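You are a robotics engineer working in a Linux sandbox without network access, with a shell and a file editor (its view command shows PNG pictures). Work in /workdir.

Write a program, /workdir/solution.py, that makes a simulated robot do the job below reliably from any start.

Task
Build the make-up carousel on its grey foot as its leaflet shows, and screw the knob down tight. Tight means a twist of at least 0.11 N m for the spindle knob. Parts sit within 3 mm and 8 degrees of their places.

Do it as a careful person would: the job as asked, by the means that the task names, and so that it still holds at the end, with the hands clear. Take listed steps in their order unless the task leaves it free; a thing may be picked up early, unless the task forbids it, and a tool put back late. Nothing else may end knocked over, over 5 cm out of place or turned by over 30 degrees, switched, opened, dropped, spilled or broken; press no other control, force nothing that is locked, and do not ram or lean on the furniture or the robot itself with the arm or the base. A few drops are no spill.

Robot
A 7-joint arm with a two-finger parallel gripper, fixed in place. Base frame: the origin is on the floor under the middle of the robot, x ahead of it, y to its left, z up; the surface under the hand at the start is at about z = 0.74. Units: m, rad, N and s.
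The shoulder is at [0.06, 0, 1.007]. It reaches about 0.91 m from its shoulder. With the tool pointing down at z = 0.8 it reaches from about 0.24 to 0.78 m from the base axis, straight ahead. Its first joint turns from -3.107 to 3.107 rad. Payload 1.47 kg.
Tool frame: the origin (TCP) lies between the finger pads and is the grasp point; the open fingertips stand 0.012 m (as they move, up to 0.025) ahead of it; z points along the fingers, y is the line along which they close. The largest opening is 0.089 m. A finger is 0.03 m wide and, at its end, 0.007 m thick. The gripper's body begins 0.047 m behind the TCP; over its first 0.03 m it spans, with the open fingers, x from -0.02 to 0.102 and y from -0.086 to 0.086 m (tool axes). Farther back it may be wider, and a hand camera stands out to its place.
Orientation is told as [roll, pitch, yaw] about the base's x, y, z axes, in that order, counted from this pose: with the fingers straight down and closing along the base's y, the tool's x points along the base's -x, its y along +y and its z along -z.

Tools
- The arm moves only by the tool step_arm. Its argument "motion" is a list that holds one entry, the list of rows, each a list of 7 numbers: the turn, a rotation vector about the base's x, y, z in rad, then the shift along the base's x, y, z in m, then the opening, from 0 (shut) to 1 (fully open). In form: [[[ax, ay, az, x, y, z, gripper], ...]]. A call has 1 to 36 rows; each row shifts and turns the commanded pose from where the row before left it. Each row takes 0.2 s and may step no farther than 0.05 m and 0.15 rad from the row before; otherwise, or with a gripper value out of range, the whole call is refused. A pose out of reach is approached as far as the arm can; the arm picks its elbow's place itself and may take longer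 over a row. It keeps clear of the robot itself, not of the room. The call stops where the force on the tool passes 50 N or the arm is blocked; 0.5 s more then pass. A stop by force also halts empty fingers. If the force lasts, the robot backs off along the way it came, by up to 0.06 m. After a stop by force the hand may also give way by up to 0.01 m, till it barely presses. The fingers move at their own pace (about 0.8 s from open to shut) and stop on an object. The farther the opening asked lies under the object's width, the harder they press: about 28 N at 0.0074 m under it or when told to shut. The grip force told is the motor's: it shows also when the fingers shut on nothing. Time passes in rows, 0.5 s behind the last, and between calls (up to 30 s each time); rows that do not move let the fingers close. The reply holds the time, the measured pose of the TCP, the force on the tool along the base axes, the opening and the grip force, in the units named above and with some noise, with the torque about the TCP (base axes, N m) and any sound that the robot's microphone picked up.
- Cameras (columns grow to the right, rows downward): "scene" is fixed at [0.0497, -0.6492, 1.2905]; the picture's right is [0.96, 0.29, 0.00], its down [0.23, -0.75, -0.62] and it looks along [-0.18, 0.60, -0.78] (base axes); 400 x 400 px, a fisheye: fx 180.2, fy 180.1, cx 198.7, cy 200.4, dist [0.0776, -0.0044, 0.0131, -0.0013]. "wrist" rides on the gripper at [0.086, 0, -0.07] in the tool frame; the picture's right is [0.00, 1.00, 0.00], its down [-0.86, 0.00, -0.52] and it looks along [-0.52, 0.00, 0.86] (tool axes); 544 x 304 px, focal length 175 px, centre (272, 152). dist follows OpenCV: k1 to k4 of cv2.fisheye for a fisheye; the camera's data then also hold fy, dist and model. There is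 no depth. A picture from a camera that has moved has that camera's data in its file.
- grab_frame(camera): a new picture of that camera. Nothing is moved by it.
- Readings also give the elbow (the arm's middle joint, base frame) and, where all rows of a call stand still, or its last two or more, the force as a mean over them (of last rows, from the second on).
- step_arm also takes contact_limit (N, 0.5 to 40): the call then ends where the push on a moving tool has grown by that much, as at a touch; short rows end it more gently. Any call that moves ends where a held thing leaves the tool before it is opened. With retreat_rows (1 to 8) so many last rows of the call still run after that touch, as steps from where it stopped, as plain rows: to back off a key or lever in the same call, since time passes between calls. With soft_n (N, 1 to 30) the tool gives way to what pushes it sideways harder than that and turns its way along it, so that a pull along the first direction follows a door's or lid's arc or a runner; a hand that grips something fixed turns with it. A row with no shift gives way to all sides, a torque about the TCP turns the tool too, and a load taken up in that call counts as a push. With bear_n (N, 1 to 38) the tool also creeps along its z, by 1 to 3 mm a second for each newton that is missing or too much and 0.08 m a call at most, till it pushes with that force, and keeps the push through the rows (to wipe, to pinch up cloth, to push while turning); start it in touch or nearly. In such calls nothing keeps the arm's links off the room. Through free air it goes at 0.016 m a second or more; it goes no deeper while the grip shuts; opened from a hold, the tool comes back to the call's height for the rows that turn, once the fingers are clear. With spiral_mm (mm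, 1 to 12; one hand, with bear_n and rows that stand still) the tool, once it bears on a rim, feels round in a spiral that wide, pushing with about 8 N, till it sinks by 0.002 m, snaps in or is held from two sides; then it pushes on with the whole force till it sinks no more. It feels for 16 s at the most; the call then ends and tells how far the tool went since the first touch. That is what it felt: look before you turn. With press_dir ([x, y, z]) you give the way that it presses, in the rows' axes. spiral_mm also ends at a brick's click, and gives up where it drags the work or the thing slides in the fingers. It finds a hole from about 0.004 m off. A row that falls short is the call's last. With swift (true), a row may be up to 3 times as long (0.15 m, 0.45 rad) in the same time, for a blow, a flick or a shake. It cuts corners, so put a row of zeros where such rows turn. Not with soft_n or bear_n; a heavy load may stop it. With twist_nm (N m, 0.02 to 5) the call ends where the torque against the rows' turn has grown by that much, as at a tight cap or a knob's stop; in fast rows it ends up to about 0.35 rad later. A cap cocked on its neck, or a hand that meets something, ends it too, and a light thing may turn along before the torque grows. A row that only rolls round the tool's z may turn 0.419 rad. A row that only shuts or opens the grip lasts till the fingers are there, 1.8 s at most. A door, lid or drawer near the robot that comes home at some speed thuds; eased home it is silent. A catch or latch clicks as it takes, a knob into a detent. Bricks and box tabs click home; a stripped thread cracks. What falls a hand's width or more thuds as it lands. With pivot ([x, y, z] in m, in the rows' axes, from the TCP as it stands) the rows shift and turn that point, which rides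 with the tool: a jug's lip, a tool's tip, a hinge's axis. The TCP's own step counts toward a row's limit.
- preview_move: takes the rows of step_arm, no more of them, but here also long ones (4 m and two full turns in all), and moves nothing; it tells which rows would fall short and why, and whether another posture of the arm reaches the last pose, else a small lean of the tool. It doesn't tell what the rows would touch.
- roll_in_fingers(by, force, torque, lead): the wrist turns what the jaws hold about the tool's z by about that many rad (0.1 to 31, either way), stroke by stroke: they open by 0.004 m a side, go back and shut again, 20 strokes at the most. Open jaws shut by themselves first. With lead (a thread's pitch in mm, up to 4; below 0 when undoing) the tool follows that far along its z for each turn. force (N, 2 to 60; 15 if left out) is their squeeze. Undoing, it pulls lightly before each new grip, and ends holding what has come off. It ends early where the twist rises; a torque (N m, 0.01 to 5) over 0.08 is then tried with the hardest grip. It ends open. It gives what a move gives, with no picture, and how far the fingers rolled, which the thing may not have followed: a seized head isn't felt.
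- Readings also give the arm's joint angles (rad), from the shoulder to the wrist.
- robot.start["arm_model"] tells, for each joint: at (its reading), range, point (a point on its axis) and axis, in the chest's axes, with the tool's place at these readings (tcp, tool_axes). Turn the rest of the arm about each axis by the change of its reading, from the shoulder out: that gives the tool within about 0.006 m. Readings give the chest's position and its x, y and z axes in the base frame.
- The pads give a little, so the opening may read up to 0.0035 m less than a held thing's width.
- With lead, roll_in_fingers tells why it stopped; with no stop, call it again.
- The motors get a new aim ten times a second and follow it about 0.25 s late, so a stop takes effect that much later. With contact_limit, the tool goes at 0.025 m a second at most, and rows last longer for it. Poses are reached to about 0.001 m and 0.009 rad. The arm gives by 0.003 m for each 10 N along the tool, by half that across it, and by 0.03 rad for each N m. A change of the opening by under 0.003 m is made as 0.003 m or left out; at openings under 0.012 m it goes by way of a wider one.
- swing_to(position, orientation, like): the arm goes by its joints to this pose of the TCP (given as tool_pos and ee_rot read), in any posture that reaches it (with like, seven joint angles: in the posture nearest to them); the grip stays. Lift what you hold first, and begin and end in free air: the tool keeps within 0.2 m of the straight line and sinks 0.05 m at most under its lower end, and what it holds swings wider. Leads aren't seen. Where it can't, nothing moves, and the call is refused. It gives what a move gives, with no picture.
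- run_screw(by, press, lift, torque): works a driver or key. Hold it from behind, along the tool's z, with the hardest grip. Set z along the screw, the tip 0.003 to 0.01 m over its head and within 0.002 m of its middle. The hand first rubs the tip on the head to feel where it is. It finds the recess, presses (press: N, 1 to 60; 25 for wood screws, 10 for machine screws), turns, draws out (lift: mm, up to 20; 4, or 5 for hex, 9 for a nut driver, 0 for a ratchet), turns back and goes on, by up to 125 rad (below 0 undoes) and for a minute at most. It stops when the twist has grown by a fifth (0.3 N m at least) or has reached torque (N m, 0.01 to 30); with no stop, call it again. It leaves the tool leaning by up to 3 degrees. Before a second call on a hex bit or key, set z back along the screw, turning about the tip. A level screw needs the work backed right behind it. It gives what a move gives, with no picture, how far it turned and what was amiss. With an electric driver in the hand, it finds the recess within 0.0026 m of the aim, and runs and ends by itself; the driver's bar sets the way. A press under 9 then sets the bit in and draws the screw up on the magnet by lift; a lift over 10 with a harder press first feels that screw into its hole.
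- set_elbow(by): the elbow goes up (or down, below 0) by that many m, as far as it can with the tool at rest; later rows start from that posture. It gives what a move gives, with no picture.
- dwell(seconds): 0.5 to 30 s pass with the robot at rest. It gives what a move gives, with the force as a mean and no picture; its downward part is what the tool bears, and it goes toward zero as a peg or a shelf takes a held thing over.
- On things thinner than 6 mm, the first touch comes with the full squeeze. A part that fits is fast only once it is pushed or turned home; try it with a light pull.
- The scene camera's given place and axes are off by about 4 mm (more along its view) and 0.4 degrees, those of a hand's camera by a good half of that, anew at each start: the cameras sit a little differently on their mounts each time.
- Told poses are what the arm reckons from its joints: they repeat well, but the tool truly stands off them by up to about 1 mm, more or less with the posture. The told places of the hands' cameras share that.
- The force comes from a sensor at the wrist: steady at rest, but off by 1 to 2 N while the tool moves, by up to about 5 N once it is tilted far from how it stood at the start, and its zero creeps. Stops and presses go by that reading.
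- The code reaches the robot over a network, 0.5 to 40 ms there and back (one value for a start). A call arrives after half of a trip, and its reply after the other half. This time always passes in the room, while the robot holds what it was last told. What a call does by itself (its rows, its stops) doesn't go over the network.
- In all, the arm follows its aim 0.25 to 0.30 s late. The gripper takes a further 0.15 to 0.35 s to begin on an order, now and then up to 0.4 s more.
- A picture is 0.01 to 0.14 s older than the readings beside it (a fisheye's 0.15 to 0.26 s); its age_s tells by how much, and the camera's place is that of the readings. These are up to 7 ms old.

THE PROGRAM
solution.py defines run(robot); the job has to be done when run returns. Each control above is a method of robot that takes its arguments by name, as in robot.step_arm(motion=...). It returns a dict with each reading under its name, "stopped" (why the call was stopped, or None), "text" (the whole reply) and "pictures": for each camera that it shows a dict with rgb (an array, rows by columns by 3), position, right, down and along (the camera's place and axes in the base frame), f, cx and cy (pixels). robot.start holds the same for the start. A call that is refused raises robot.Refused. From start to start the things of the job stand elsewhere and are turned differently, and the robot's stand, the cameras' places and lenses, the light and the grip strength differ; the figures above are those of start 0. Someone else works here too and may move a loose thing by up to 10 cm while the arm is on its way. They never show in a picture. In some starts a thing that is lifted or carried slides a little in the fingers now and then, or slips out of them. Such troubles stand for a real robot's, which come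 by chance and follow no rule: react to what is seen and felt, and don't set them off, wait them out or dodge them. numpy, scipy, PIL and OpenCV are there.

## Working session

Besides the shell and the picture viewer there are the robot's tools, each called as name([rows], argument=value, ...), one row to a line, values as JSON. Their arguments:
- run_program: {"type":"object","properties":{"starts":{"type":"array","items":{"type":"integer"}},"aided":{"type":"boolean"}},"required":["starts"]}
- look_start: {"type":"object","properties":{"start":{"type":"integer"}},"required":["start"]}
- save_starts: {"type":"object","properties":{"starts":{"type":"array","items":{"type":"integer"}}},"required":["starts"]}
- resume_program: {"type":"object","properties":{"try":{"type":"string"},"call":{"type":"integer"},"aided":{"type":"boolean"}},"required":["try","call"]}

Start 0 reads:
clock: 0.0
tool_pos: [0.3445, -0.369, 1.0816]
ee_rot: [0.0, 0.0, 0.0]
wrist_force: [0.0, 0.0, 0.0]
torque: [0.0, 0.0, 0.0]
opening: 0.0888
finger_force: 0.1
joint angles: [-0.901, -0.044, -0.012, 1.761, 0.0, 1.422, 2.227]
elbow: [0.0839, -0.032, 1.3022]
chest position: [-0.0, 0.0001, 1.007]
chest axes: [[1.0, 0.0004, 0.0], [-0.0004, 1.0, 0.0], [0.0, 0.0, 1.0]]
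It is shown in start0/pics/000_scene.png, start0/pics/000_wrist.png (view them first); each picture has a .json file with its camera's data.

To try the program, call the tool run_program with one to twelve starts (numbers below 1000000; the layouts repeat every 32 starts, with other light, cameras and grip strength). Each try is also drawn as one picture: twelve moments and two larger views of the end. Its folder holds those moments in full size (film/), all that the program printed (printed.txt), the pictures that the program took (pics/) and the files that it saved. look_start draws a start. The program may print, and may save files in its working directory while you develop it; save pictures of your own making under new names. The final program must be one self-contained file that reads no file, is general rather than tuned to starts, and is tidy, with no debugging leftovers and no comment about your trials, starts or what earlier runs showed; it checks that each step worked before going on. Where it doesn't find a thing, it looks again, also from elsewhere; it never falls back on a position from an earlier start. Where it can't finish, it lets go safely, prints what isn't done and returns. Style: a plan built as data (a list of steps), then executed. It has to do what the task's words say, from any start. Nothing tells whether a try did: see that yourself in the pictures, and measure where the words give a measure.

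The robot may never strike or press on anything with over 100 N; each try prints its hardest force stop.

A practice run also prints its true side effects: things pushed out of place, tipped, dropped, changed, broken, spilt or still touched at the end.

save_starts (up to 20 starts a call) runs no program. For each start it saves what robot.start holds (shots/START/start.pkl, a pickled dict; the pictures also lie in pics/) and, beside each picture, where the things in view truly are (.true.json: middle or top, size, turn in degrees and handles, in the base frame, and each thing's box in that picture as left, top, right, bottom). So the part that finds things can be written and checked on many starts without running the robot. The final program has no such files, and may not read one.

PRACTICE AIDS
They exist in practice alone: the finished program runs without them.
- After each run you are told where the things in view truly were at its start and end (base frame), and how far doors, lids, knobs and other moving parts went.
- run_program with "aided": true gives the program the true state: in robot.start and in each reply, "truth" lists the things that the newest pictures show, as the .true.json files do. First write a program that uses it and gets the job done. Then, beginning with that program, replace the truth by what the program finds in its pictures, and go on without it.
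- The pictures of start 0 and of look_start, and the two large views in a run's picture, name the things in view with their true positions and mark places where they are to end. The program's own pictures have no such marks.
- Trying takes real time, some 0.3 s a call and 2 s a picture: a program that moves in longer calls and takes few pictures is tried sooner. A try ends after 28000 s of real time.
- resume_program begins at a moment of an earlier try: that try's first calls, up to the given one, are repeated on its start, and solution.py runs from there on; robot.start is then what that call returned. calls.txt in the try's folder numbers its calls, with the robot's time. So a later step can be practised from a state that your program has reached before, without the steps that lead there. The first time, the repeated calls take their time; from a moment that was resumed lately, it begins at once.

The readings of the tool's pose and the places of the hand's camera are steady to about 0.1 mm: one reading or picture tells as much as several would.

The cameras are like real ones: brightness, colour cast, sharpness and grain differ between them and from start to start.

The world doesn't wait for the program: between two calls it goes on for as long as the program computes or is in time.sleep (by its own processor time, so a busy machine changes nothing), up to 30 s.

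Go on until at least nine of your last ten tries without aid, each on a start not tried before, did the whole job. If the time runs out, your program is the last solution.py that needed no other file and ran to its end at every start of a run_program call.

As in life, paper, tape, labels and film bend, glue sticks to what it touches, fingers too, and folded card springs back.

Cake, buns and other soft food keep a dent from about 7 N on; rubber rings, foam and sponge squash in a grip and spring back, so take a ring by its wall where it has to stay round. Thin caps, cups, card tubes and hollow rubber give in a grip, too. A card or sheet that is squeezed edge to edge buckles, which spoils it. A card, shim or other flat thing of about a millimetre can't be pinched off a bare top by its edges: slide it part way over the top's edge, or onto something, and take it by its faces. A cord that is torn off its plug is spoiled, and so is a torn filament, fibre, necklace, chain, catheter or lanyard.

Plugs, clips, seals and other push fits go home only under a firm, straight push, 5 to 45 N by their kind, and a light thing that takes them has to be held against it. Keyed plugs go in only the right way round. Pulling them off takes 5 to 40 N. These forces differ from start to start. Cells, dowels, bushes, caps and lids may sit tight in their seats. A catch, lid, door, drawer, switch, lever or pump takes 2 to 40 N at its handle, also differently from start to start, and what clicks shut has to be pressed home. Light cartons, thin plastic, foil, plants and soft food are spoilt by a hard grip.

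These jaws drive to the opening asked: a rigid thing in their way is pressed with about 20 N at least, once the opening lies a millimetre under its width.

```bash
cd /workdir; ls -laR . | head -50; cat start0/pics/*.json; nproc; free -g; python3 -c "import cv2, scipy, numpy, sys; print(cv2.__version__, scipy.__version__, numpy.__version__, sys.version)"
```

```text
.:
total 16
drwxr-xr-x  4 agent agent 4096 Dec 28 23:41 .
drwxr-xr-x 22 root  root  4096 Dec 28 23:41 ..
drwxr-xr-x  2 agent agent 4096 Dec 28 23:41 pics
drwxr-xr-x  3 agent agent 4096 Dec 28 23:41 start0

./pics:
total 8
drwxr-xr-x 2 agent agent 4096 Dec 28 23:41 .
drwxr-xr-x 4 agent agent 4096 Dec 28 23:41 ..

./start0:
total 12
drwxr-xr-x 3 agent agent 4096 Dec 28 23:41 .
drwxr-xr-x 4 agent agent 4096 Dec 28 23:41 ..
drwxr-xr-x 2 agent agent 4096 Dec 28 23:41 pics

./start0/pics:
total 532
drwxr-xr-x 2 agent agent   4096 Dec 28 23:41 .
drwxr-xr-x 3 agent agent   4096 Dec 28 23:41 ..
-rw-r--r-- 1 agent agent    275 Jan  1  1970 000_scene.json
-rw-r--r-- 1 agent agent 249891 Jan  1  1970 000_scene.png
-rw-r--r-- 1 agent agent    198 Jan  1  1970 000_wrist.json
-rw-r--r-- 1 agent agent 271796 Jan  1  1970 000_wrist.png
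{"position": [0.0497, -0.6492, 1.2905], "right": [0.9569, 0.2904, 0.0], "down": [0.2273, -0.7488, -0.6226], "along": [-0.1808, 0.5958, -0.7825], "f": 180.2, "cx": 198.7, "cy": 200.4, "fy": 180.1, "dist": [0.0776, -0.0044, 0.0131, -0.0013], "model": "fisheye", "age_s": 0.195}{"position": [0.2583, -0.3689, 1.1518], "right": [-0.0002, 1.0, -0.0001], "down": [0.8551, 0.0003, 0.5185], "along": [0.5185, -0.0001, -0.8551], "f": 174.6, "cx": 272.0, "cy": 152.0, "age_s": 0.032}2
               total        used        free      shared  buff/cache   available
Mem:               3           0           3           0           0           3
Swap:              0           0           0
4.12.0 1.16.1 2.3.5 3.13.15 (main, Aug  5 2026, 12:25:43) [GCC 15.3.0]
```

View /workdir/start0/pics/000_scene.png

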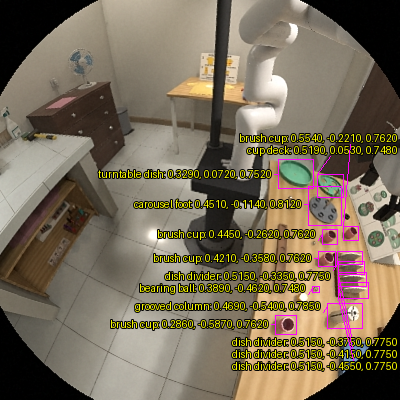

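View /workdir/start0/pics/000_wrist.png

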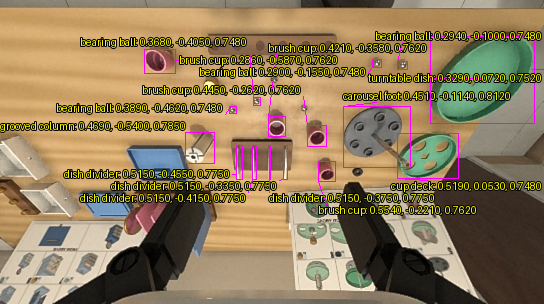

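save_starts(starts=[0,1,2,3,4,5,6,7,8,9,10,11,12,13,14,15])

```text
shots/0: start.pkl, pics/000_scene.true.json, pics/000_wrist.true.json
shots/1: start.pkl, pics/000_scene.true.json, pics/000_wrist.true.json
shots/2: start.pkl, pics/000_scene.true.json, pics/000_wrist.true.json
shots/3: start.pkl, pics/000_scene.true.json, pics/000_wrist.true.json
shots/4: start.pkl, pics/000_scene.true.json, pics/000_wrist.true.json
shots/5: start.pkl, pics/000_scene.true.json, pics/000_wrist.true.json
shots/6: start.pkl, pics/000_scene.true.json, pics/000_wrist.true.json
shots/7: start.pkl, pics/000_scene.true.json, pics/000_wrist.true.json
shots/8: start.pkl, pics/000_scene.true.json, pics/000_wrist.true.json
shots/9: start.pkl, pics/000_scene.true.json, pics/000_wrist.true.json
shots/10: start.pkl, pics/000_scene.true.json, pics/000_wrist.true.json
shots/11: start.pkl, pics/000_scene.true.json, pics/000_wrist.true.json
shots/12: start.pkl, pics/000_scene.true.json, pics/000_wrist.true.json
shots/13: start.pkl, pics/000_scene.true.json, pics/000_wrist.true.json
shots/14: start.pkl, pics/000_scene.true.json, pics/000_wrist.true.json
shots/15: start.pkl, pics/000_scene.true.json, pics/000_wrist.true.json
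```

save_starts(starts=[16,17,18,19,20,21,22,23,24,25,26,27,28,29,30,31])

```text
shots/16: start.pkl, pics/000_scene.true.json, pics/000_wrist.true.json
shots/17: start.pkl, pics/000_scene.true.json, pics/000_wrist.true.json
shots/18: start.pkl, pics/000_scene.true.json, pics/000_wrist.true.json
shots/19: start.pkl, pics/000_scene.true.json, pics/000_wrist.true.json
shots/20: start.pkl, pics/000_scene.true.json, pics/000_wrist.true.json
shots/21: start.pkl, pics/000_scene.true.json, pics/000_wrist.true.json
shots/22: start.pkl, pics/000_scene.true.json, pics/000_wrist.true.json
shots/23: start.pkl, pics/000_scene.true.json, pics/000_wrist.true.json
shots/24: start.pkl, pics/000_scene.true.json, pics/000_wrist.true.json
shots/25: start.pkl, pics/000_scene.true.json, pics/000_wrist.true.json
shots/26: start.pkl, pics/000_scene.true.json, pics/000_wrist.true.json
shots/27: start.pkl, pics/000_scene.true.json, pics/000_wrist.true.json
shots/28: start.pkl, pics/000_scene.true.json, pics/000_wrist.true.json
shots/29: start.pkl, pics/000_scene.true.json, pics/000_wrist.true.json
shots/30: start.pkl, pics/000_scene.true.json, pics/000_wrist.true.json
shots/31: start.pkl, pics/000_scene.true.json, pics/000_wrist.true.json
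```

look_start(start=1)

```text
clock: 0.0
tool_pos: [0.304, -0.3858, 1.0475]
ee_rot: [0.0, 0.002, 0.002]
wrist_force: [0.0, 0.0, 0.0]
torque: [0.0, 0.0, 0.0]
opening: 0.089
finger_force: 0.1
joint angles: [-0.991, -0.079, -0.016, 1.897, -0.002, 1.323, 2.135]
elbow: [0.076, -0.0249, 1.3029]
chest position: [-0.0001, 0.0002, 1.007]
chest axes: [[1.0, 0.0004, 0.0], [-0.0004, 1.0, 0.0], [0.0, 0.0, 1.0]]
pictures: runs/003_start1/pics/000_scene.png, runs/003_start1/pics/000_wrist.png
```

```bash
cd /workdir; ls -R shots/0; cat shots/0/pics/*.true.json; python3 -c "
import pickle
s=pickle.load(open('shots/0/start.pkl','rb'))
for k,v in s.items():
    if k=='pictures':
        for c,p in v.items():
            print(c,{a:(b if a!='rgb' else b.shape) for a,b in p.items()})
    else: print(k,v)
"
```

```text
shots/0:
pics
start.pkl

shots/0/pics:
000_scene.json
000_scene.png
000_scene.true.json
000_wrist.json
000_wrist.png
000_wrist.true.json
{"time_s": 0.0, "things": [{"name": "carousel foot", "centre": [0.451, -0.114, 0.812], "size": [0.14, 0.14, 0.144], "yaw": -179.0, "tilt": 0, "foot_top_z": [0.74, 0.884], "box": [308, 186, 341, 225]}, {"name": "turntable dish", "centre": [0.329, 0.072, 0.752], "size": [0.17, 0.17, 0.024], "yaw": -173.0, "tilt": 0, "foot_top_z": [0.74, 0.764], "box": [278, 159, 313, 188]}, {"name": "grooved column", "centre": [0.469, -0.54, 0.785], "size": [0.04, 0.04, 0.091], "yaw": 91.0, "tilt": 0, "foot_top_z": [0.74, 0.831], "box": [327, 303, 362, 328]}, {"name": "dish divider", "centre": [0.515, -0.335, 0.775], "size": [0.072, 0.004, 0.06], "yaw": -180.0, "tilt": 0, "foot_top_z": [0.745, 0.805], "box": [337, 251, 362, 264]}, {"name": "dish divider", "centre": [0.515, -0.375, 0.775], "size": [0.072, 0.004, 0.06], "yaw": -180.0, "tilt": 0, "foot_top_z":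 [0.745, 0.805], "box": [338, 261, 364, 274]}, {"name": "dish divider", "centre": [0.515, -0.415, 0.775], "size": [0.072, 0.004, 0.06], "yaw": -180.0, "tilt": 0, "foot_top_z": [0.745, 0.805], "box": [338, 272, 366, 286]}, {"name": "dish divider", "centre": [0.515, -0.455, 0.775], "size": [0.072, 0.004, 0.06], "yaw": -180.0, "tilt": 0, "foot_top_z": [0.745, 0.805], "box": [338, 282, 368, 298]}, {"name": "cup deck", "centre": [0.519, 0.053, 0.748], "size": [0.139, 0.139, 0.016], "yaw": -92.0, "tilt": 0, "foot_top_z": [0.74, 0.756], "box": [317, 174, 343, 197]}, {"name": "brush cup", "centre": [0.445, -0.262, 0.762], "size": [0.039, 0.037, 0.045], "yaw": -164.0, "tilt": 0, "foot_top_z": [0.74, 0.785], "box": [322, 229, 337, 244]}, {"name": "brush cup", "centre": [0.286, -0.587, 0.762], "size": [0.039, 0.037, 0.045], "yaw": 48.0, "tilt": 0, "foot_top_z": [0.74, 0.785], "box": [275, 315, 296, 334]}, {"name": "brush cup", "centre": [0.554, -0.221, 0.762], "size": [0.039, 0.037, 0.045], "yaw": 180.0, "tilt": 0, "foot_top_z": [0.74, 0.785], "box": [343, 226, 358, 240]}, {"name": "brush cup", "centre": [0.421, -0.358, 0.762], "size": [0.039, 0.037, 0.045], "yaw": -134.0, "tilt": 0, "foot_top_z": [0.74, 0.785], "box": [318, 251, 335, 266]}, {"name": "bearing ball", "centre": [0.294, -0.1, 0.748], "size": [0.016, 0.016, 0.016], "yaw": -92.0, "tilt": 0, "foot_top_z": [0.74, 0.756]}, {"name": "bearing ball", "centre": [0.389, -0.462, 0.748], "size": [0.016, 0.016, 0.016], "yaw": -108.0, "tilt": 0, "foot_top_z": [0.74, 0.756], "box": [312, 286, 319, 292]}, {"name": "bearing ball", "centre": [0.29, -0.155, 0.748], "size": [0.016, 0.016, 0.016], "yaw": -34.0, "tilt": 0, "foot_top_z": [0.74, 0.756]}, {"name": "bearing ball", "centre": [0.368, -0.405, 0.748], "size": [0.016, 0.016, 0.016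], "yaw": 172.0, "tilt": 0, "foot_top_z": [0.74, 0.756]}]}{"time_s": 0.0, "things": [{"name": "carousel foot", "centre": [0.451, -0.114, 0.812], "size": [0.14, 0.14, 0.144], "yaw": -179.0, "tilt": 0, "foot_top_z": [0.74, 0.884], "box": [343, 106, 410, 167]}, {"name": "turntable dish", "centre": [0.329, 0.072, 0.752], "size": [0.17, 0.17, 0.024], "yaw": -173.0, "tilt": 0, "foot_top_z": [0.74, 0.764], "box": [430, 36, 534, 123]}, {"name": "grooved column", "centre": [0.469, -0.54, 0.785], "size": [0.04, 0.04, 0.091], "yaw": 91.0, "tilt": 0, "foot_top_z": [0.74, 0.831], "box": [185, 132, 214, 163]}, {"name": "dish divider", "centre": [0.515, -0.335, 0.775], "size": [0.072, 0.004, 0.06], "yaw": -180.0, "tilt": 0, "foot_top_z": [0.745, 0.805], "box": [283, 145, 287, 179]}, {"name": "dish divider", "centre": [0.515, -0.375, 0.775], "size": [0.072, 0.004, 0.06], "yaw": -180.0, "tilt": 0, "foot_top_z": [0.745, 0.805], "box": [269, 145, 270, 179]}, {"name": "dish divider", "centre": [0.515, -0.415, 0.775], "size": [0.072, 0.004, 0.06], "yaw": -180.0, "tilt": 0, "foot_top_z": [0.745, 0.805], "box": [252, 145, 256, 179]}, {"name": "dish divider", "centre": [0.515, -0.455, 0.775], "size": [0.072, 0.004, 0.06], "yaw": -180.0, "tilt": 0, "foot_top_z": [0.745, 0.805], "box": [236, 145, 242, 179]}, {"name": "cup deck", "centre": [0.519, 0.053, 0.748], "size": [0.139, 0.139, 0.016], "yaw": -92.0, "tilt": 0, "foot_top_z": [0.74, 0.756], "box": [397, 133, 458, 178]}, {"name": "brush cup", "centre": [0.445, -0.262, 0.762], "size": [0.039, 0.037, 0.045], "yaw": -164.0, "tilt": 0, "foot_top_z": [0.74, 0.785], "box": [307, 125, 326, 146]}, {"name": "brush cup", "centre": [0.286, -0.587, 0.762], "size": [0.039, 0.037, 0.045], "yaw": 48.0, "tilt": 0, "foot_top_z": [0.74, 0.785], "box": [144, 49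, 175, 73]}, {"name": "brush cup", "centre": [0.554, -0.221, 0.762], "size": [0.039, 0.037, 0.045], "yaw": 180.0, "tilt": 0, "foot_top_z": [0.74, 0.785], "box": [318, 161, 335, 181]}, {"name": "brush cup", "centre": [0.421, -0.358, 0.762], "size": [0.039, 0.037, 0.045], "yaw": -134.0, "tilt": 0, "foot_top_z": [0.74, 0.785], "box": [268, 116, 285, 136]}, {"name": "bearing ball", "centre": [0.294, -0.1, 0.748], "size": [0.016, 0.016, 0.016], "yaw": -92.0, "tilt": 0, "foot_top_z": [0.74, 0.756], "box": [397, 61, 407, 69]}, {"name": "bearing ball", "centre": [0.389, -0.462, 0.748], "size": [0.016, 0.016, 0.016], "yaw": -108.0, "tilt": 0, "foot_top_z": [0.74, 0.756], "box": [229, 106, 236, 113]}, {"name": "bearing ball", "centre": [0.29, -0.155, 0.748], "size": [0.016, 0.016, 0.016], "yaw": -34.0, "tilt": 0, "foot_top_z": [0.74, 0.756], "box": [372, 59, 381, 67]}, {"name": "bearing ball", "centre": [0.368, -0.405, 0.748], "size": [0.016, 0.016, 0.016], "yaw": 172.0, "tilt": 0, "foot_top_z": [0.74, 0.756], "box": [253, 97, 260, 105]}]}stopped None
text clock: 0.0
tool_pos: [0.3445, -0.369, 1.0816]
ee_rot: [0.0, 0.0, 0.0]
wrist_force: [0.0, 0.0, 0.0]
torque: [0.0, 0.0, 0.0]
opening: 0.0888
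finger_force: 0.1
joint angles: [-0.901, -0.044, -0.012, 1.761, 0.0, 1.422, 2.227]
elbow: [0.0839, -0.032, 1.3022]
chest position: [-0.0, 0.0001, 1.007]
chest axes: [[1.0, 0.0004, 0.0], [-0.0004, 1.0, 0.0], [0.0, 0.0, 1.0]]
clock 0.0
tool_pos [0.3445, -0.369, 1.0816]
ee_rot [0.0, 0.0, 0.0]
wrist_force [0.0, 0.0, 0.0]
torque [0.0, 0.0, 0.0]
opening 0.0888
finger_force 0.1
joint angles [-0.901, -0.044, -0.012, 1.761, 0.0, 1.422, 2.227]
elbow [0.0839, -0.032, 1.3022]
chest position [-0.0, 0.0001, 1.007]
chest axes [[1.0, 0.0004, 0.0], [-0.0004, 1.0, 0.0], [0.0, 0.0, 1.0]]
scene {'position': array([ 0.0497, -0.6492,  1.2905]), 'right': array([0.9569, 0.2904, 0.    ]), 'down': array([ 0.2273, -0.7488, -0.6226]), 'along': array([-0.1808,  0.5958, -0.7825]), 'f': 180.2, 'cx': 198.7, 'cy': 200.4, 'fy': 180.1, 'dist': array([ 0.0776, -0.0044,  0.0131, -0.0013]), 'model': 'fisheye', 'age_s': 0.195, 'rgb': (400, 400, 3)}
wrist {'position': array([ 0.2583, -0.3689,  1.1518]), 'right': array([-2.e-04,  1.e+00, -1.e-04]), 'down': array([8.551e-01, 3.000e-04, 5.185e-01]), 'along': array([ 5.185e-01, -1.000e-04, -8.551e-01]), 'f': 174.6, 'cx': 272.0, 'cy': 152.0, 'age_s': 0.032, 'rgb': (304, 544, 3)}
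arm_model {'at': [-0.90146, -0.04346, -0.01274, 1.76174, -0.00052, 1.42262, 2.22739], 'range': [[-3.05433, 3.05433], [-2.02458, 2.05949], [-3.05433, 3.05433], [-0.05236, 3.15905], [-3.05433, 3.05433], [-1.65806, 3.10669], [-3.05433, 3.05433]], 'point': [[0.06, 0.0, 0.0], [0.06, 0.0, 0.0], [0.0521, 0.01, 0.2927], [0.0841, -0.0316, 0.295], [0.2979, -0.3089, 0.3213], [0.2979, -0.3089, 0.3213], [0.3443, -0.3692, 0.2244]], 'axis': [[0.0, 0.0, 1.0], [0.7842, 0.6205, 0.0], [-0.0269, 0.034, 0.9991], [0.792, 0.6105, 0.0006], [0.6039, -0.7834, -0.1469], [0.792, 0.6106, 0.0], [0.0004, -0.0005, -1.0]], 'slides': [False, False, False, False, False, False, False], 'tcp': [0.3444, -0.3692, 0.0746], 'tool_axes': [[-1.0, -0.0002, -0.0004], [-0.0002, 1.0, -0.0005], [0.0004, -0.0005, -1.0]]}
```

View /workdir/runs/003_start1/pics/000_wrist.png

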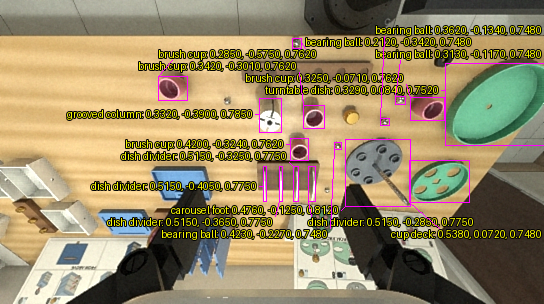

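```bash
cd /workdir; mkdir -p v; python3 -c "
import cv2
for s in [0,1]:
    im=cv2.imread(f'shots/{s}/pics/000_wrist.png'); cv2.imwrite(f'v/w{s}.png',cv2.resize(im,None,fx=3,fy=3,interpolation=cv2.INTER_CUBIC))
im=cv2.imread(f'shots/0/pics/000_scene.png')[130:400,230:400]; cv2.imwrite(f'v/s0.png',cv2.resize(im,None,fx=4,fy=4,interpolation=cv2.INTER_CUBIC))
"
```

```text
(no output)
```

View /workdir/v/w0.png

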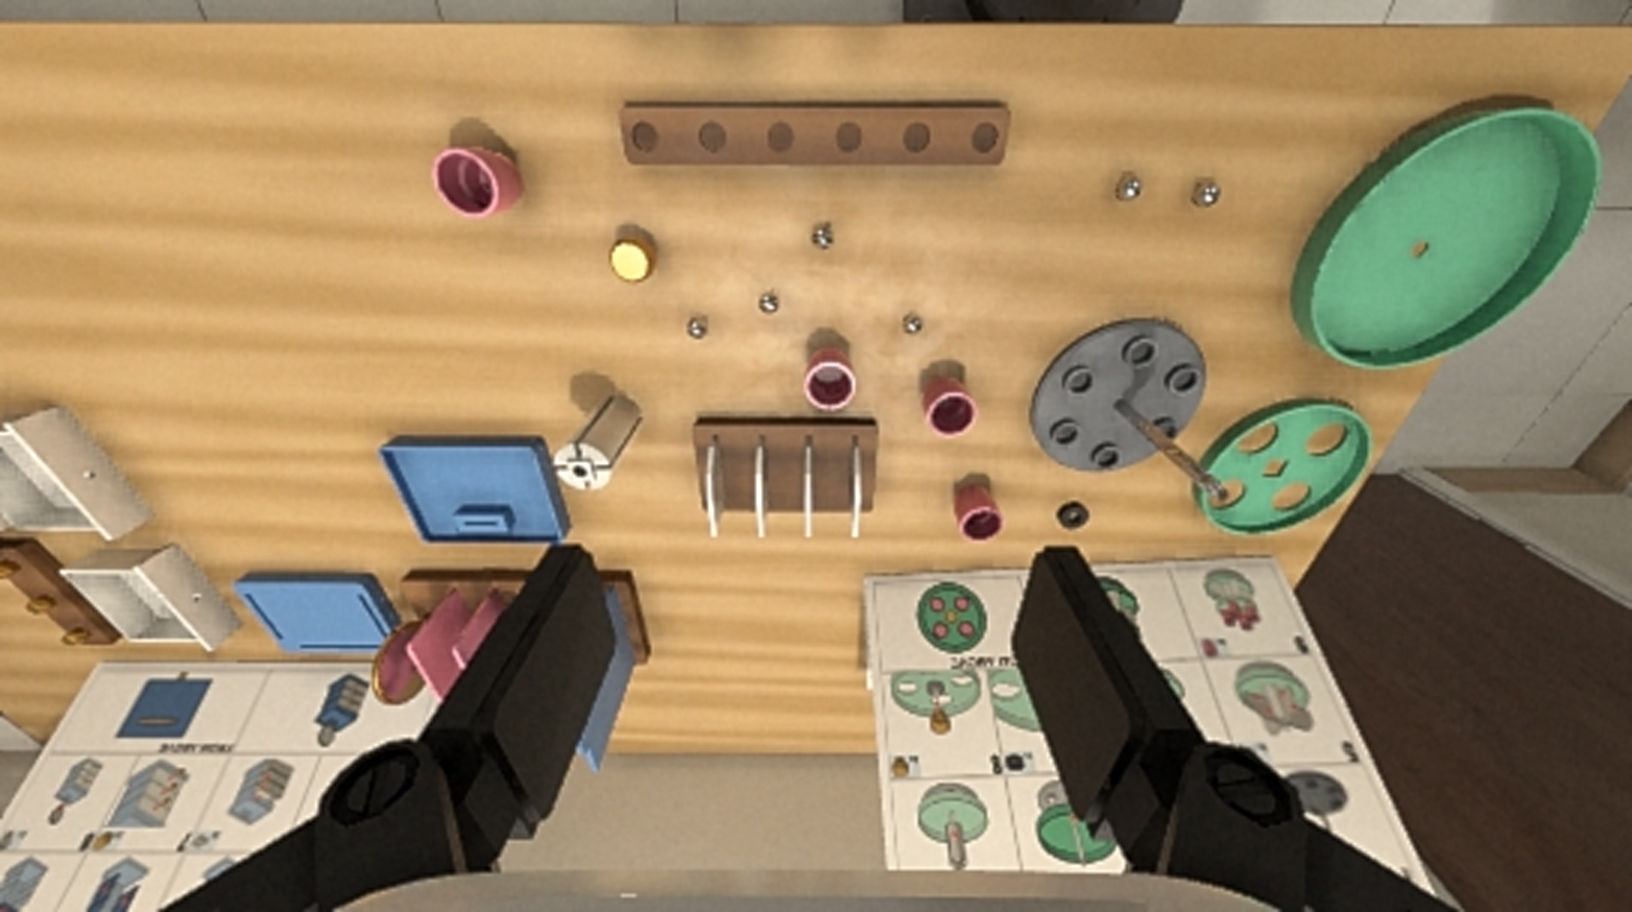

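View /workdir/v/s0.png

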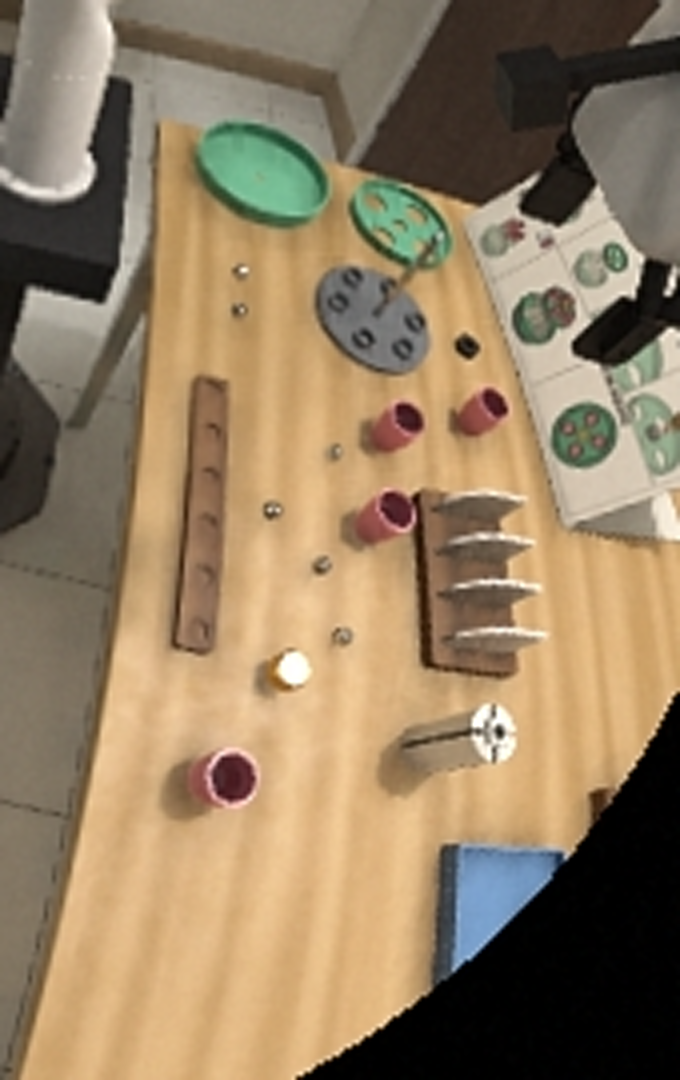

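```bash
cd /workdir; python3 -c "
import json,pickle
for s in range(32):
    T={}
    for c in ['wrist','scene']:
        for t in json.load(open(f'shots/{s}/pics/000_{c}.true.json'))['things']:
            T[(t['name'],tuple(t['centre']))]=t
    st=pickle.load(open(f'shots/{s}/start.pkl','rb'))
    print(s,st['tool_pos'],st['ee_rot'],st['chest position'], round(st['pictures']['wrist']['f'],1))
    by={}
    for (n,c),t in T.items(): by.setdefault(n,[]).append((c[0],c[1],t['yaw']))
    for n in sorted(by): print('    ',n,by[n], [ (t['size'],t['foot_top_z']) for (m,c),t in T.items() if m==n][0])
" | head -150
python3 -c "
import cv2, numpy as np
for k in range(4):
    ims=[cv2.imread(f'shots/{s}/pics/000_wrist.png') for s in range(8*k,8*k+8)]
    ims=[cv2.resize(i,None,fx=1.5,fy=1.5,interpolation=cv2.INTER_CUBIC) for i in ims]
    cv2.imwrite(f'v/all{k}.png',np.vstack([np.hstack(ims[i:i+2]) for i in range(0,8,2)]))
"
```

```text
0 [0.3445, -0.369, 1.0816] [0.0, 0.0, 0.0] [-0.0, 0.0001, 1.007] 174.6
     bearing ball [(0.294, -0.1, -92.0), (0.389, -0.462, -108.0), (0.29, -0.155, -34.0), (0.368, -0.405, 172.0)] ([0.016, 0.016, 0.016], [0.74, 0.756])
     brush cup [(0.445, -0.262, -164.0), (0.286, -0.587, 48.0), (0.554, -0.221, 180.0), (0.421, -0.358, -134.0)] ([0.039, 0.037, 0.045], [0.74, 0.785])
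     carousel foot [(0.451, -0.114, -179.0)] ([0.14, 0.14, 0.144], [0.74, 0.884])
     cup deck [(0.519, 0.053, -92.0)] ([0.139, 0.139, 0.016], [0.74, 0.756])
     dish divider [(0.515, -0.335, -180.0), (0.515, -0.375, -180.0), (0.515, -0.415, -180.0), (0.515, -0.455, -180.0)] ([0.072, 0.004, 0.06], [0.745, 0.805])
     grooved column [(0.469, -0.54, 91.0)] ([0.04, 0.04, 0.091], [0.74, 0.831])
     turntable dish [(0.329, 0.072, -173.0)] ([0.17, 0.17, 0.024], [0.74, 0.764])
1 [0.304, -0.3858, 1.0475] [0.0, 0.002, 0.002] [-0.0001, 0.0002, 1.007] 174.6
     bearing ball [(0.212, -0.342, -31.0), (0.313, -0.117, 133.0), (0.362, -0.134, -63.0), (0.423, -0.227, -90.0)] ([0.016, 0.016, 0.016], [0.74, 0.756])
     brush cup [(0.325, -0.071, 3.0), (0.342, -0.301, -125.0), (0.42, -0.324, 84.0), (0.285, -0.575, 122.0)] ([0.039, 0.037, 0.045], [0.74, 0.785])
     carousel foot [(0.476, -0.125, 177.0)] ([0.14, 0.14, 0.144], [0.74, 0.884])
     cup deck [(0.538, 0.072, -89.0)] ([0.139, 0.139, 0.016], [0.74, 0.756])
     dish divider [(0.515, -0.285, -180.0), (0.515, -0.325, -180.0), (0.515, -0.365, -180.0), (0.515, -0.405, -180.0)] ([0.072, 0.004, 0.06], [0.745, 0.805])
     grooved column [(0.332, -0.39, 163.0)] ([0.04, 0.04, 0.091], [0.74, 0.831])
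     turntable dish [(0.329, 0.084, -96.0)] ([0.17, 0.17, 0.024], [0.74, 0.764])
2 [0.2892, 0.2268, 0.9884] [0.0, 0.0, 0.0] [-0.0, 0.0001, 1.0071] 174.6
     bearing ball [(0.524, 0.145, -48.0), (0.506, 0.253, -23.0), (0.411, 0.227, -41.0), (0.35, 0.043, 90.0)] ([0.016, 0.016, 0.016], [0.74, 0.756])
     brush cup [(0.535, 0.038, -159.0), (0.721, 0.085, -66.0), (0.45, 0.291, -66.0), (0.423, 0.174, -159.0)] ([0.039, 0.037, 0.045], [0.74, 0.785])
     carousel foot [(0.521, 0.416, -86.0)] ([0.14, 0.14, 0.144], [0.74, 0.884])
     cup deck [(0.641, 0.607, -178.0)] ([0.139, 0.139, 0.016], [0.74, 0.756])
     dish divider [(0.615, 0.295, 174.0), (0.611, 0.255, 174.0), (0.606, 0.215, 174.0), (0.602, 0.175, 174.0)] ([0.072, 0.004, 0.06], [0.745, 0.805])
     grooved column [(0.47, 0.104, -179.0)] ([0.04, 0.04, 0.091], [0.74, 0.831])
     turntable dish [(0.414, 0.611, -93.0)] ([0.17, 0.17, 0.024], [0.74, 0.764])
3 [0.4, 0.1644, 1.0633] [0.002, -0.002, 0.0] [-0.0001, -0.0, 1.0069] 174.6
     bearing ball [(0.456, 0.365, 161.0), (0.294, 0.494, -37.0), (0.487, 0.416, -83.0), (0.301, 0.448, 1.0)] ([0.016, 0.016, 0.016], [0.74, 0.756])
     brush cup [(0.107, 0.292, -110.0), (0.619, 0.402, -56.0), (0.271, 0.373, -145.0), (0.577, 0.478, 114.0)] ([0.039, 0.037, 0.045], [0.74, 0.785])
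     carousel foot [(0.166, 0.51, 162.0)] ([0.14, 0.14, 0.144], [0.74, 0.884])
     cup deck [(-0.038, 0.568, 2.0)] ([0.139, 0.139, 0.016], [0.74, 0.756])
     dish divider [(0.351, 0.583, -103.0), (0.39, 0.575, -103.0), (0.429, 0.566, -103.0), (0.468, 0.557, -103.0)] ([0.072, 0.004, 0.06], [0.745, 0.805])
     grooved column [(0.138, 0.366, -105.0)] ([0.04, 0.04, 0.091], [0.74, 0.831])
     turntable dish [(-0.05, 0.376, -10.0)] ([0.17, 0.17, 0.024], [0.74, 0.764])
4 [0.0676, -0.4701, 1.0879] [-0.002, 0.0, 0.0] [-0.0001, -0.0001, 1.0069] 174.6
     ball block [(0.26, -0.37, -90.0)] ([0.25, 0.032, 0.013], [0.74, 0.753])
     brush cup [(0.565, -0.196, 5.0), (0.31, -0.629, 35.0), (0.32, -0.43, 14.0), (0.454, -0.537, 111.0)] ([0.039, 0.037, 0.045], [0.74, 0.785])
     carousel foot [(0.376, -0.174, -84.0)] ([0.14, 0.14, 0.144], [0.74, 0.884])
     cup deck [(0.521, 0.042, 99.0)] ([0.139, 0.139, 0.016], [0.74, 0.756])
     dish divider [(0.545, -0.303, 180.0), (0.545, -0.343, 180.0), (0.544, -0.383, 180.0), (0.544, -0.423, 180.0)] ([0.072, 0.004, 0.06], [0.745, 0.805])
     grooved column [(0.388, -0.436, -118.0)] ([0.04, 0.04, 0.091], [0.74, 0.831])
     spindle collar [(0.325, -0.521, -122.0)] ([0.028, 0.028, 0.01], [0.74, 0.75])
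     spindle knob [(0.336, -0.311, -44.0)] ([0.03, 0.03, 0.027], [0.74, 0.767])
     turntable dish [(0.31, 0.05, 18.0)] ([0.17, 0.17, 0.024], [0.74, 0.764])
5 [0.4335, -0.1614, 1.0876] [-0.001, 0.0, -0.002] [-0.0001, -0.0001, 1.0071] 174.6
     bearing ball [(0.319, -0.222, 65.0), (0.322, -0.36, -50.0), (0.319, -0.399, 49.0), (0.447, -0.293, -71.0)] ([0.016, 0.016, 0.016], [0.74, 0.756])
     brush cup [(0.554, -0.215, 134.0), (0.386, -0.387, -145.0), (0.525, -0.573, 5.0), (0.389, -0.456, -141.0)] ([0.039, 0.037, 0.045], [0.74, 0.785])
     carousel foot [(0.43, -0.174, -80.0)] ([0.14, 0.14, 0.144], [0.74, 0.884])
     cup deck [(0.506, 0.05, -92.0)] ([0.139, 0.139, 0.016], [0.74, 0.756])
     dish divider [(0.483, -0.34, 178.0), (0.482, -0.38, 178.0), (0.481, -0.42, 178.0), (0.48, -0.46, 178.0)] ([0.072, 0.004, 0.06], [0.745, 0.805])
     grooved column [(0.306, -0.104, -167.0)] ([0.04, 0.04, 0.091], [0.74, 0.831])
     turntable dish [(0.309, 0.073, 72.0)] ([0.17, 0.17, 0.024], [0.74, 0.764])
6 [0.4187, 0.3315, 1.0314] [0.0, 0.0, 0.0] [-0.0001, 0.0002, 1.0071] 174.6
     bearing ball [(0.55, 0.259, -145.0), (0.652, -0.036, 19.0), (0.617, 0.01, 173.0), (0.387, 0.22, 43.0)] ([0.016, 0.016, 0.016], [0.74, 0.756])
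     brush cup [(0.553, 0.072, 6.0), (0.586, -0.03, -54.0), (0.574, 0.154, -40.0), (0.62, 0.107, 43.0)] ([0.039, 0.037, 0.045], [0.74, 0.785])
     carousel foot [(0.448, 0.311, -34.0)] ([0.14, 0.14, 0.144], [0.74, 0.884])
     cup deck [(0.374, 0.512, 128.0)] ([0.139, 0.139, 0.016], [0.74, 0.756])
     dish divider [(0.628, 0.253, -114.0), (0.664, 0.236, -114.0), (0.701, 0.22, -114.0), (0.737, 0.204, -114.0)] ([0.072, 0.004, 0.06], [0.745, 0.805])
     grooved column [(0.3, 0.288, 43.0)] ([0.04, 0.04, 0.091], [0.74, 0.831])
     turntable dish [(0.205, 0.387, -51.0)] ([0.17, 0.17, 0.024], [0.74, 0.764])
7 [0.0498, 0.4308, 1.0241] [-0.002, 0.0, 0.0] [0.0, -0.0001, 1.0071] 174.6
     bearing ball [(0.193, 0.626, -152.0)] ([0.016, 0.016, 0.016], [0.74, 0.756])
     brush cup [(0.473, 0.435, 80.0), (0.241, 0.567, 128.0), (0.577, 0.607, -51.0), (0.642, 0.327, 97.0)] ([0.039, 0.037, 0.045], [0.74, 0.785])
     carousel foot [(0.218, 0.432, 74.0)] ([0.14, 0.14, 0.144], [0.74, 0.884])
     cup deck [(0.02, 0.545, 7.0)] ([0.139, 0.139, 0.016], [0.74, 0.756])
     dish divider [(0.381, 0.549, -87.0), (0.421, 0.551, -87.0), (0.461, 0.553, -87.0), (0.501, 0.556, -87.0)] ([0.072, 0.004, 0.06], [0.745, 0.805])
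     grooved column [(0.613, 0.51, -50.0)] ([0.04, 0.04, 0.091], [0.74, 0.831])
     spindle collar [(0.486, 0.367, 34.0)] ([0.028, 0.028, 0.01], [0.74, 0.75])
     spindle knob [(0.186, 0.307, 140.0)] ([0.03, 0.03, 0.027], [0.74, 0.767])
     turntable dish [(0.021, 0.353, 0.0)] ([0.17, 0.17, 0.024], [0.74, 0.764])
8 [-0.003, 0.3812, 1.0017] [0.0, 0.0, 0.0] [-0.0001, -0.0001, 1.0071] 174.6
     bearing ball [(0.217, 0.681, 2.0), (0.172, 0.624, -9.0), (0.134, 0.579, -155.0)] ([0.016, 0.016, 0.016], [0.74, 0.756])
     brush cup [(0.472, 0.291, 65.0), (0.365, 0.405, 180.0), (0.345, 0.486, -6.0), (0.552, 0.36, 47.0)] ([0.039, 0.037, 0.045], [0.74, 0.785])
     carousel foot [(0.283, 0.594, -45.0)] ([0.14, 0.14, 0.144], [0.74, 0.884])
     cup deck [(0.196, 0.8, -46.0)] ([0.139, 0.139, 0.016], [0.74, 0.756])
     dish divider [(0.458, 0.531, -131.0), (0.488, 0.505, -131.0), (0.518, 0.479, -131.0), (0.549, 0.453, -131.0)] ([0.072, 0.004, 0.06], [0.745, 0.805])
     grooved column [(0.421, 0.67, -45.0)] ([0.04, 0.04, 0.091], [0.74, 0.831])
     spindle collar [(0.647, 0.443, 2.0)] ([0.028, 0.028, 0.01], [0.74, 0.75])
     turntable dish [(0.054, 0.667, -45.0)] ([0.17, 0.17, 0.024], [0.74, 0.764])
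9 [0.4051, 0.0753, 1.0451] [0.0, 0.002, 0.0] [0.0, 0.0001, 1.0071] 174.6
     bearing ball [(0.497, 0.266, -159.0), (0.596, 0.382, -45.0), (0.288, 0.389, -4.0), (0.402, 0.494, -9.0)] ([0.016, 0.016, 0.016], [0.74, 0.756])
     brush cup [(0.234, 0.314, -17.0), (0.37, 0.44, 19.0), (0.515, 0.396, 111.0), (0.375, 0.368, 152.0)] ([0.039, 0.037, 0.045], [0.74, 0.785])
     carousel foot [(0.23, 0.514, 46.0)] ([0.14, 0.14, 0.144], [0.74, 0.884])
     cup deck [(0.033, 0.559, -1.0)] ([0.139, 0.139, 0.016], [0.74, 0.756])
     dish divider [(0.424, 0.578, -88.0), (0.464, 0.58, -88.0), (0.504, 0.581, -88.0), (0.544, 0.583, -88.0)] ([0.072, 0.004, 0.06], [0.745, 0.805])
     grooved column [(0.594, 0.443, 145.0)] ([0.04, 0.04, 0.091], [0.74, 0.831])
     turntable dish [(0.024, 0.379, -3.0)] ([0.17, 0.17, 0.024], [0.74, 0.764])
10 [0.2333, 0.4787, 1.0157] [0.0, 0.0, 0.0] [0.0001, -0.0, 1.0071] 174.6
     bearing ball [(0.307, 0.551, 104.0), (0.413, 0.42, 69.0), (0.221, 0.422, 5.0)] ([0.016, 0.016, 0.016], [0.74, 0.756])
     brush cup [(0.147, 0.41, 1.0), (0.526, 0.682, 46.0), (0.29, 0.477, 168.0), (0.226, 0.666, -100.0)] ([0.039, 0.037, 0.045], [0.74, 0.785])
     carousel foot [(0.165, 0.544, -75.0)] ([0.14, 0.14, 0.144], [0.74, 0.884])
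     cup deck [(-0.034, 0.635, -3.0)] ([0.139, 0.139, 0.016], [0.74, 0.756])
     dish divider [(0.342, 0.633, -92.0), (0.382, 0.632, -92.0), (0.422, 0.631, -92.0), (0.462, 0.629, -92.0)] ([0.072, 0.004, 0.06], [0.745, 0.805])
     grooved column [(0.426, 0.494, -29.0)] ([0.04, 0.04, 0.091], [0.74, 0.831])
     spindle collar [(0.527, 0.561, 70.0)] ([0.028, 0.028, 0.01], [0.74, 0.75])
     turntable dish [(-0.023, 0.442, 0.0)] ([0.17, 0.17, 0.024], [0.74, 0.764])
11 [0.2258, 0.4293, 1.0066] [0.0, 0.0, 0.0] [-0.0, -0.0001, 1.0069] 174.6
     bearing ball [(0.441, 0.276, -27.0), (0.301, 0.664, -23.0), (0.449, 0.51, 14.0), (0.188, 0.503, -178.0)] ([0.016, 0.016, 0.016], [0.74, 0.756])
     brush cup [(0.229, 0.453, 141.0), (0.477, 0.401, -171.0), (0.534, 0.336, 117.0), (0.503, 0.24, -10.0)] ([0.039, 0.037, 0.045], [0.74, 0.785])
     carousel foot [(0.328, 0.532, -48.0)] ([0.14, 0.14, 0.144], [0.74, 0.884])
     cup deck [(0.257, 0.766, -47.0)] ([0.139, 0.139, 0.016], [0.74, 0.756])
     dish divider [(0.533, 0.48, -135.0), (0.561, 0.451, -135.0), (0.59, 0.423, -135.0), (0.618, 0.395, -135.0)] ([0.072, 0.004, 0.06], [0.745, 0.805])
     grooved column [(0.628, 0.301, -109.0)] ([0.04, 0.04, 0.091], [0.74, 0.831])
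     turntable dish [(0.132, 0.613, -42.0)] ([0.17, 0.17, 0.024], [0.74, 0.764])
12 [-0.0695, 0.3494, 1.0601] [0.0, 0.0, -0.002] [0.0, 0.0001, 1.0069] 174.6
     bearing ball [(0.527, 0.356, -36.0)] ([0.016, 0.016, 0.016], [0.737, 0.759])
     brush cup [(0.234, 0.4, 85.0), (0.504, 0.308, 158.0), (0.295, 0.376, -30.0), (0.176, 0.592, 57.0)] ([0.039, 0.037, 0.045], [0.74, 0.785])
     carousel foot [(0.126, 0.463, 0.0)] ([0.14, 0.14, 0.144], [0.74, 0.884])
     cup deck [(-0.063, 0.607, -14.0)] ([0.139, 0.139, 0.016], [0.74, 0.756])
     dish divider [(0.275, 0.577, -78.0), (0.314, 0.585, -78.0), (0.353, 0.593, -78.0), (0.392, 0.602, -78.0)] ([0.072, 0.004, 0.06], [0.745, 0.805])
     grooved column [(0.493, 0.56, 27.0)] ([0.04, 0.04, 0.091], [0.74, 0.831])
     spindle collar [(0.428, 0.441, 164.0)] ([0.028, 0.028, 0.01], [0.74, 0.75])
     spindle knob [(0.076, 0.303, -78.0)] ([0.03, 0.03, 0.027], [0.74, 0.767])
     turntable dish [(-0.084, 0.388, 1.0)] ([0.17, 0.17, 0.024], [0.74, 0.764])
13 [0.2492, 0.3277, 1.0521] [0.002, 0.0, 0.0] [0.0002, 0.0001, 1.007] 174.6
     bearing ball [(0.411, 0.594, -40.0), (0.347, 0.669, -161.0), (0.318, 0.414, 76.0), (0.393, 0.286, -86.0)] ([0.016, 0.016, 0.016], [0.74, 0.756])
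     brush cup [(0.442, 0.247, 16.0), (0.511, 0.132, -134.0), (0.339, 0.325, 68.0), (0.587, 0.312, 122.0)] ([0.039, 0.037, 0.045], [0.74, 0.785])
     carousel foot [(0.274, 0.546, 131.0)] ([0.14, 0.14, 0.144], [0.74, 0.884])
     cup deck [(0.21, 0.726, -52.0)] ([0.139, 0.139, 0.016], [0.74, 0.756])
     dish divider [(0.459, 0.478, -136.0), (0.487, 0.449, -136.0), (0.514, 0.42, -136.0), (0.542, 0.392, -136.0)] ([0.072, 0.004, 0.06], [0.745, 0.805])
     grooved column [(0.158, 0.479, 96.0)] ([0.04, 0.04, 0.091], [0.74, 0.831])
     turntable dish [(0.058, 0.591, 133.0)] ([0.17, 0.17, 0.024], [0.74, 0.764])
14 [0.2152, -0.4425, 1.0415] [0.0, 0.0, 0.002] [-0.0001, 0.0001, 1.0069] 174.6
     bearing ball [(0.523, -0.079, 138.0), (0.485, -0.079, 165.0), (0.212, -0.103, 129.0), (0.288, -0.528, -93.0)] ([0.016, 0.016, 0.016], [0.74, 0.756])
     brush cup [(0.323, -0.472, -165.0), (0.343, -0.385, -52.0), (0.617, -0.417, 105.0), (0.28, -0.598, -170.0)] ([0.039, 0.037, 0.045], [0.74, 0.785])
     carousel foot [(0.379, -0.156, 87.0)] ([0.14, 0.14, 0.144], [0.74, 0.884])
     cup deck [(0.533, 0.046, -92.0)] ([0.139, 0.139, 0.016], [0.74, 0.756])
     dish divider [(0.482, -0.309, -169.0), (0.49, -0.348, -169.0), (0.498, -0.387, -169.0), (0.505, -0.426, -169.0)] ([0.072, 0.004, 0.06], [0.745, 0.805])
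     grooved column [(0.386, -0.291, -23.0)] ([0.04, 0.04, 0.091], [0.74, 0.831])
     turntable dish [(0.307, 0.046, -89.0)] ([0.17, 0.17, 0.024], [0.74, 0.764])
15 [0.4558, -0.2783, 0.9877] [0.0, -0.002, 0.001] [0.0001, 0.0, 1.0071] 174.6
     bearing ball [(0.521, -0.141, 16.0), (0.426, -0.511, 98.0), (0.362, -0.33, -151.0), (0.461, -0.441, 125.0)] ([0.016, 0.016, 0.016], [0.74, 0.756])
     brush cup [(0.349, -0.237, -168.0), (0.366, -0.398, 133.0), (0.254, -0.51, 32.0), (0.433, -0.378, -118.0)] ([0.039, 0.037, 0.045], [0.74, 0.785])
     carousel foot [(0.409, -0.118, -95.0)] ([0.14, 0.14, 0.144], [0.74, 0.884])
     cup deck [(0.531, 0.088, -82.0)] ([0.139, 0.139, 0.016], [0.74, 0.756])
     dish divider [(0.557, -0.229, 178.0), (0.556, -0.269, 178.0), (0.555, -0.309, 178.0), (0.554, -0.349, 178.0)] ([0.072, 0.004, 0.06], [0.745, 0.805])
     grooved column [(0.416, -0.295, 142.0)] ([0.04, 0.04, 0.091], [0.74, 0.831])
     turntable dish [(0.318, 0.127, 18.0)] ([0.17, 0.17, 0.024], [0.74, 0.764])
16 [0.4376, -0.3055, 1.0522] [0.0, 0.0, 0.0] [-0.0, 0.0001, 1.0071] 174.6
     bearing ball [(0.52, -0.172, -22.0), (0.532, -0.287, -103.0), (0.368, -0.605, -101.0), (0.298, -0.593, 79.0)] ([0.016, 0.016, 0.016], [0.74, 0.756])
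     brush cup [(0.524, -0.108, 109.0), (0.438, -0.586, 88.0), (0.394, -0.35, -80.0), (0.399, -0.424, -55.0)] ([0.039, 0.037, 0.045], [0.74, 0.785])
     carousel foot [(0.41, -0.177, -90.0)] ([0.14, 0.14, 0.144], [0.74, 0.884])
     cup deck [(0.524, 0.02, -83.0)] ([0.139, 0.139, 0.016], [0.74, 0.756])
     dish divider [(0.538, -0.349, -177.0), (0.54, -0.389, -177.0), (0.542, -0.429, -177.0), (0.545, -0.469, -177.0)] ([0.072, 0.004, 0.06], [0.745, 0.805])
     grooved column [(0.353, -0.506, -153.0)] ([0.04, 0.04, 0.091], [0.74, 0.831])
     turntable dish [(0.335, 0.035, -87.0)] ([0.17, 0.17, 0.024], [0.74, 0.764])
17 [0.3946, 0.2939, 0.9923] [0.0, 0.0, -0.002] [-0.0, -0.0, 1.0071] 174.6
     bearing ball [(0.339, 0.379, -102.0), (0.496, 0.5, 153.0), (0.331, 0.459, 9.0), (0.266, 0.376, 80.0)] ([0.016, 0.016, 0.016], [0.74, 0.756])
     brush cup [(0.48, 0.548, 169.0), (0.182, 0.604, -38.0), (0.392, 0.378, 65.0), (0.431, 0.466, -103.0)] ([0.039, 0.037, 0.045], [0.74, 0.785])
     carousel foot [(0.118, 0.47, -14.0)] ([0.14, 0.14, 0.144], [0.74, 0.884])
     cup deck [(-0.077, 0.572, -5.0)] ([0.139, 0.139, 0.016], [0.74, 0.756])
     dish divider [(0.281, 0.589, -89.0), (0.321, 0.59, -89.0), (0.361, 0.59, -89.0), (0.401, 0.591, -89.0)] ([0.072, 0.004, 0.06], [0.745, 0.805])Traceback (most recent call last):
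  File "<string>", line 12, in <module>
    for n in sorted(by): print('    ',n,by[n], [ (t['size'],t['foot_top_z']) for (m,c),t in T.items() if m==n][0])
                         ~~~~~^^^^^^^^^^^^^^^^^^^^^^^^^^^^^^^^^^^^^^^^^^^^^^^^^^^^^^^^^^^^^^^^^^^^^^^^^^^^^^^^^^^^
BrokenPipeError: [Errno 32] Broken pipe
```

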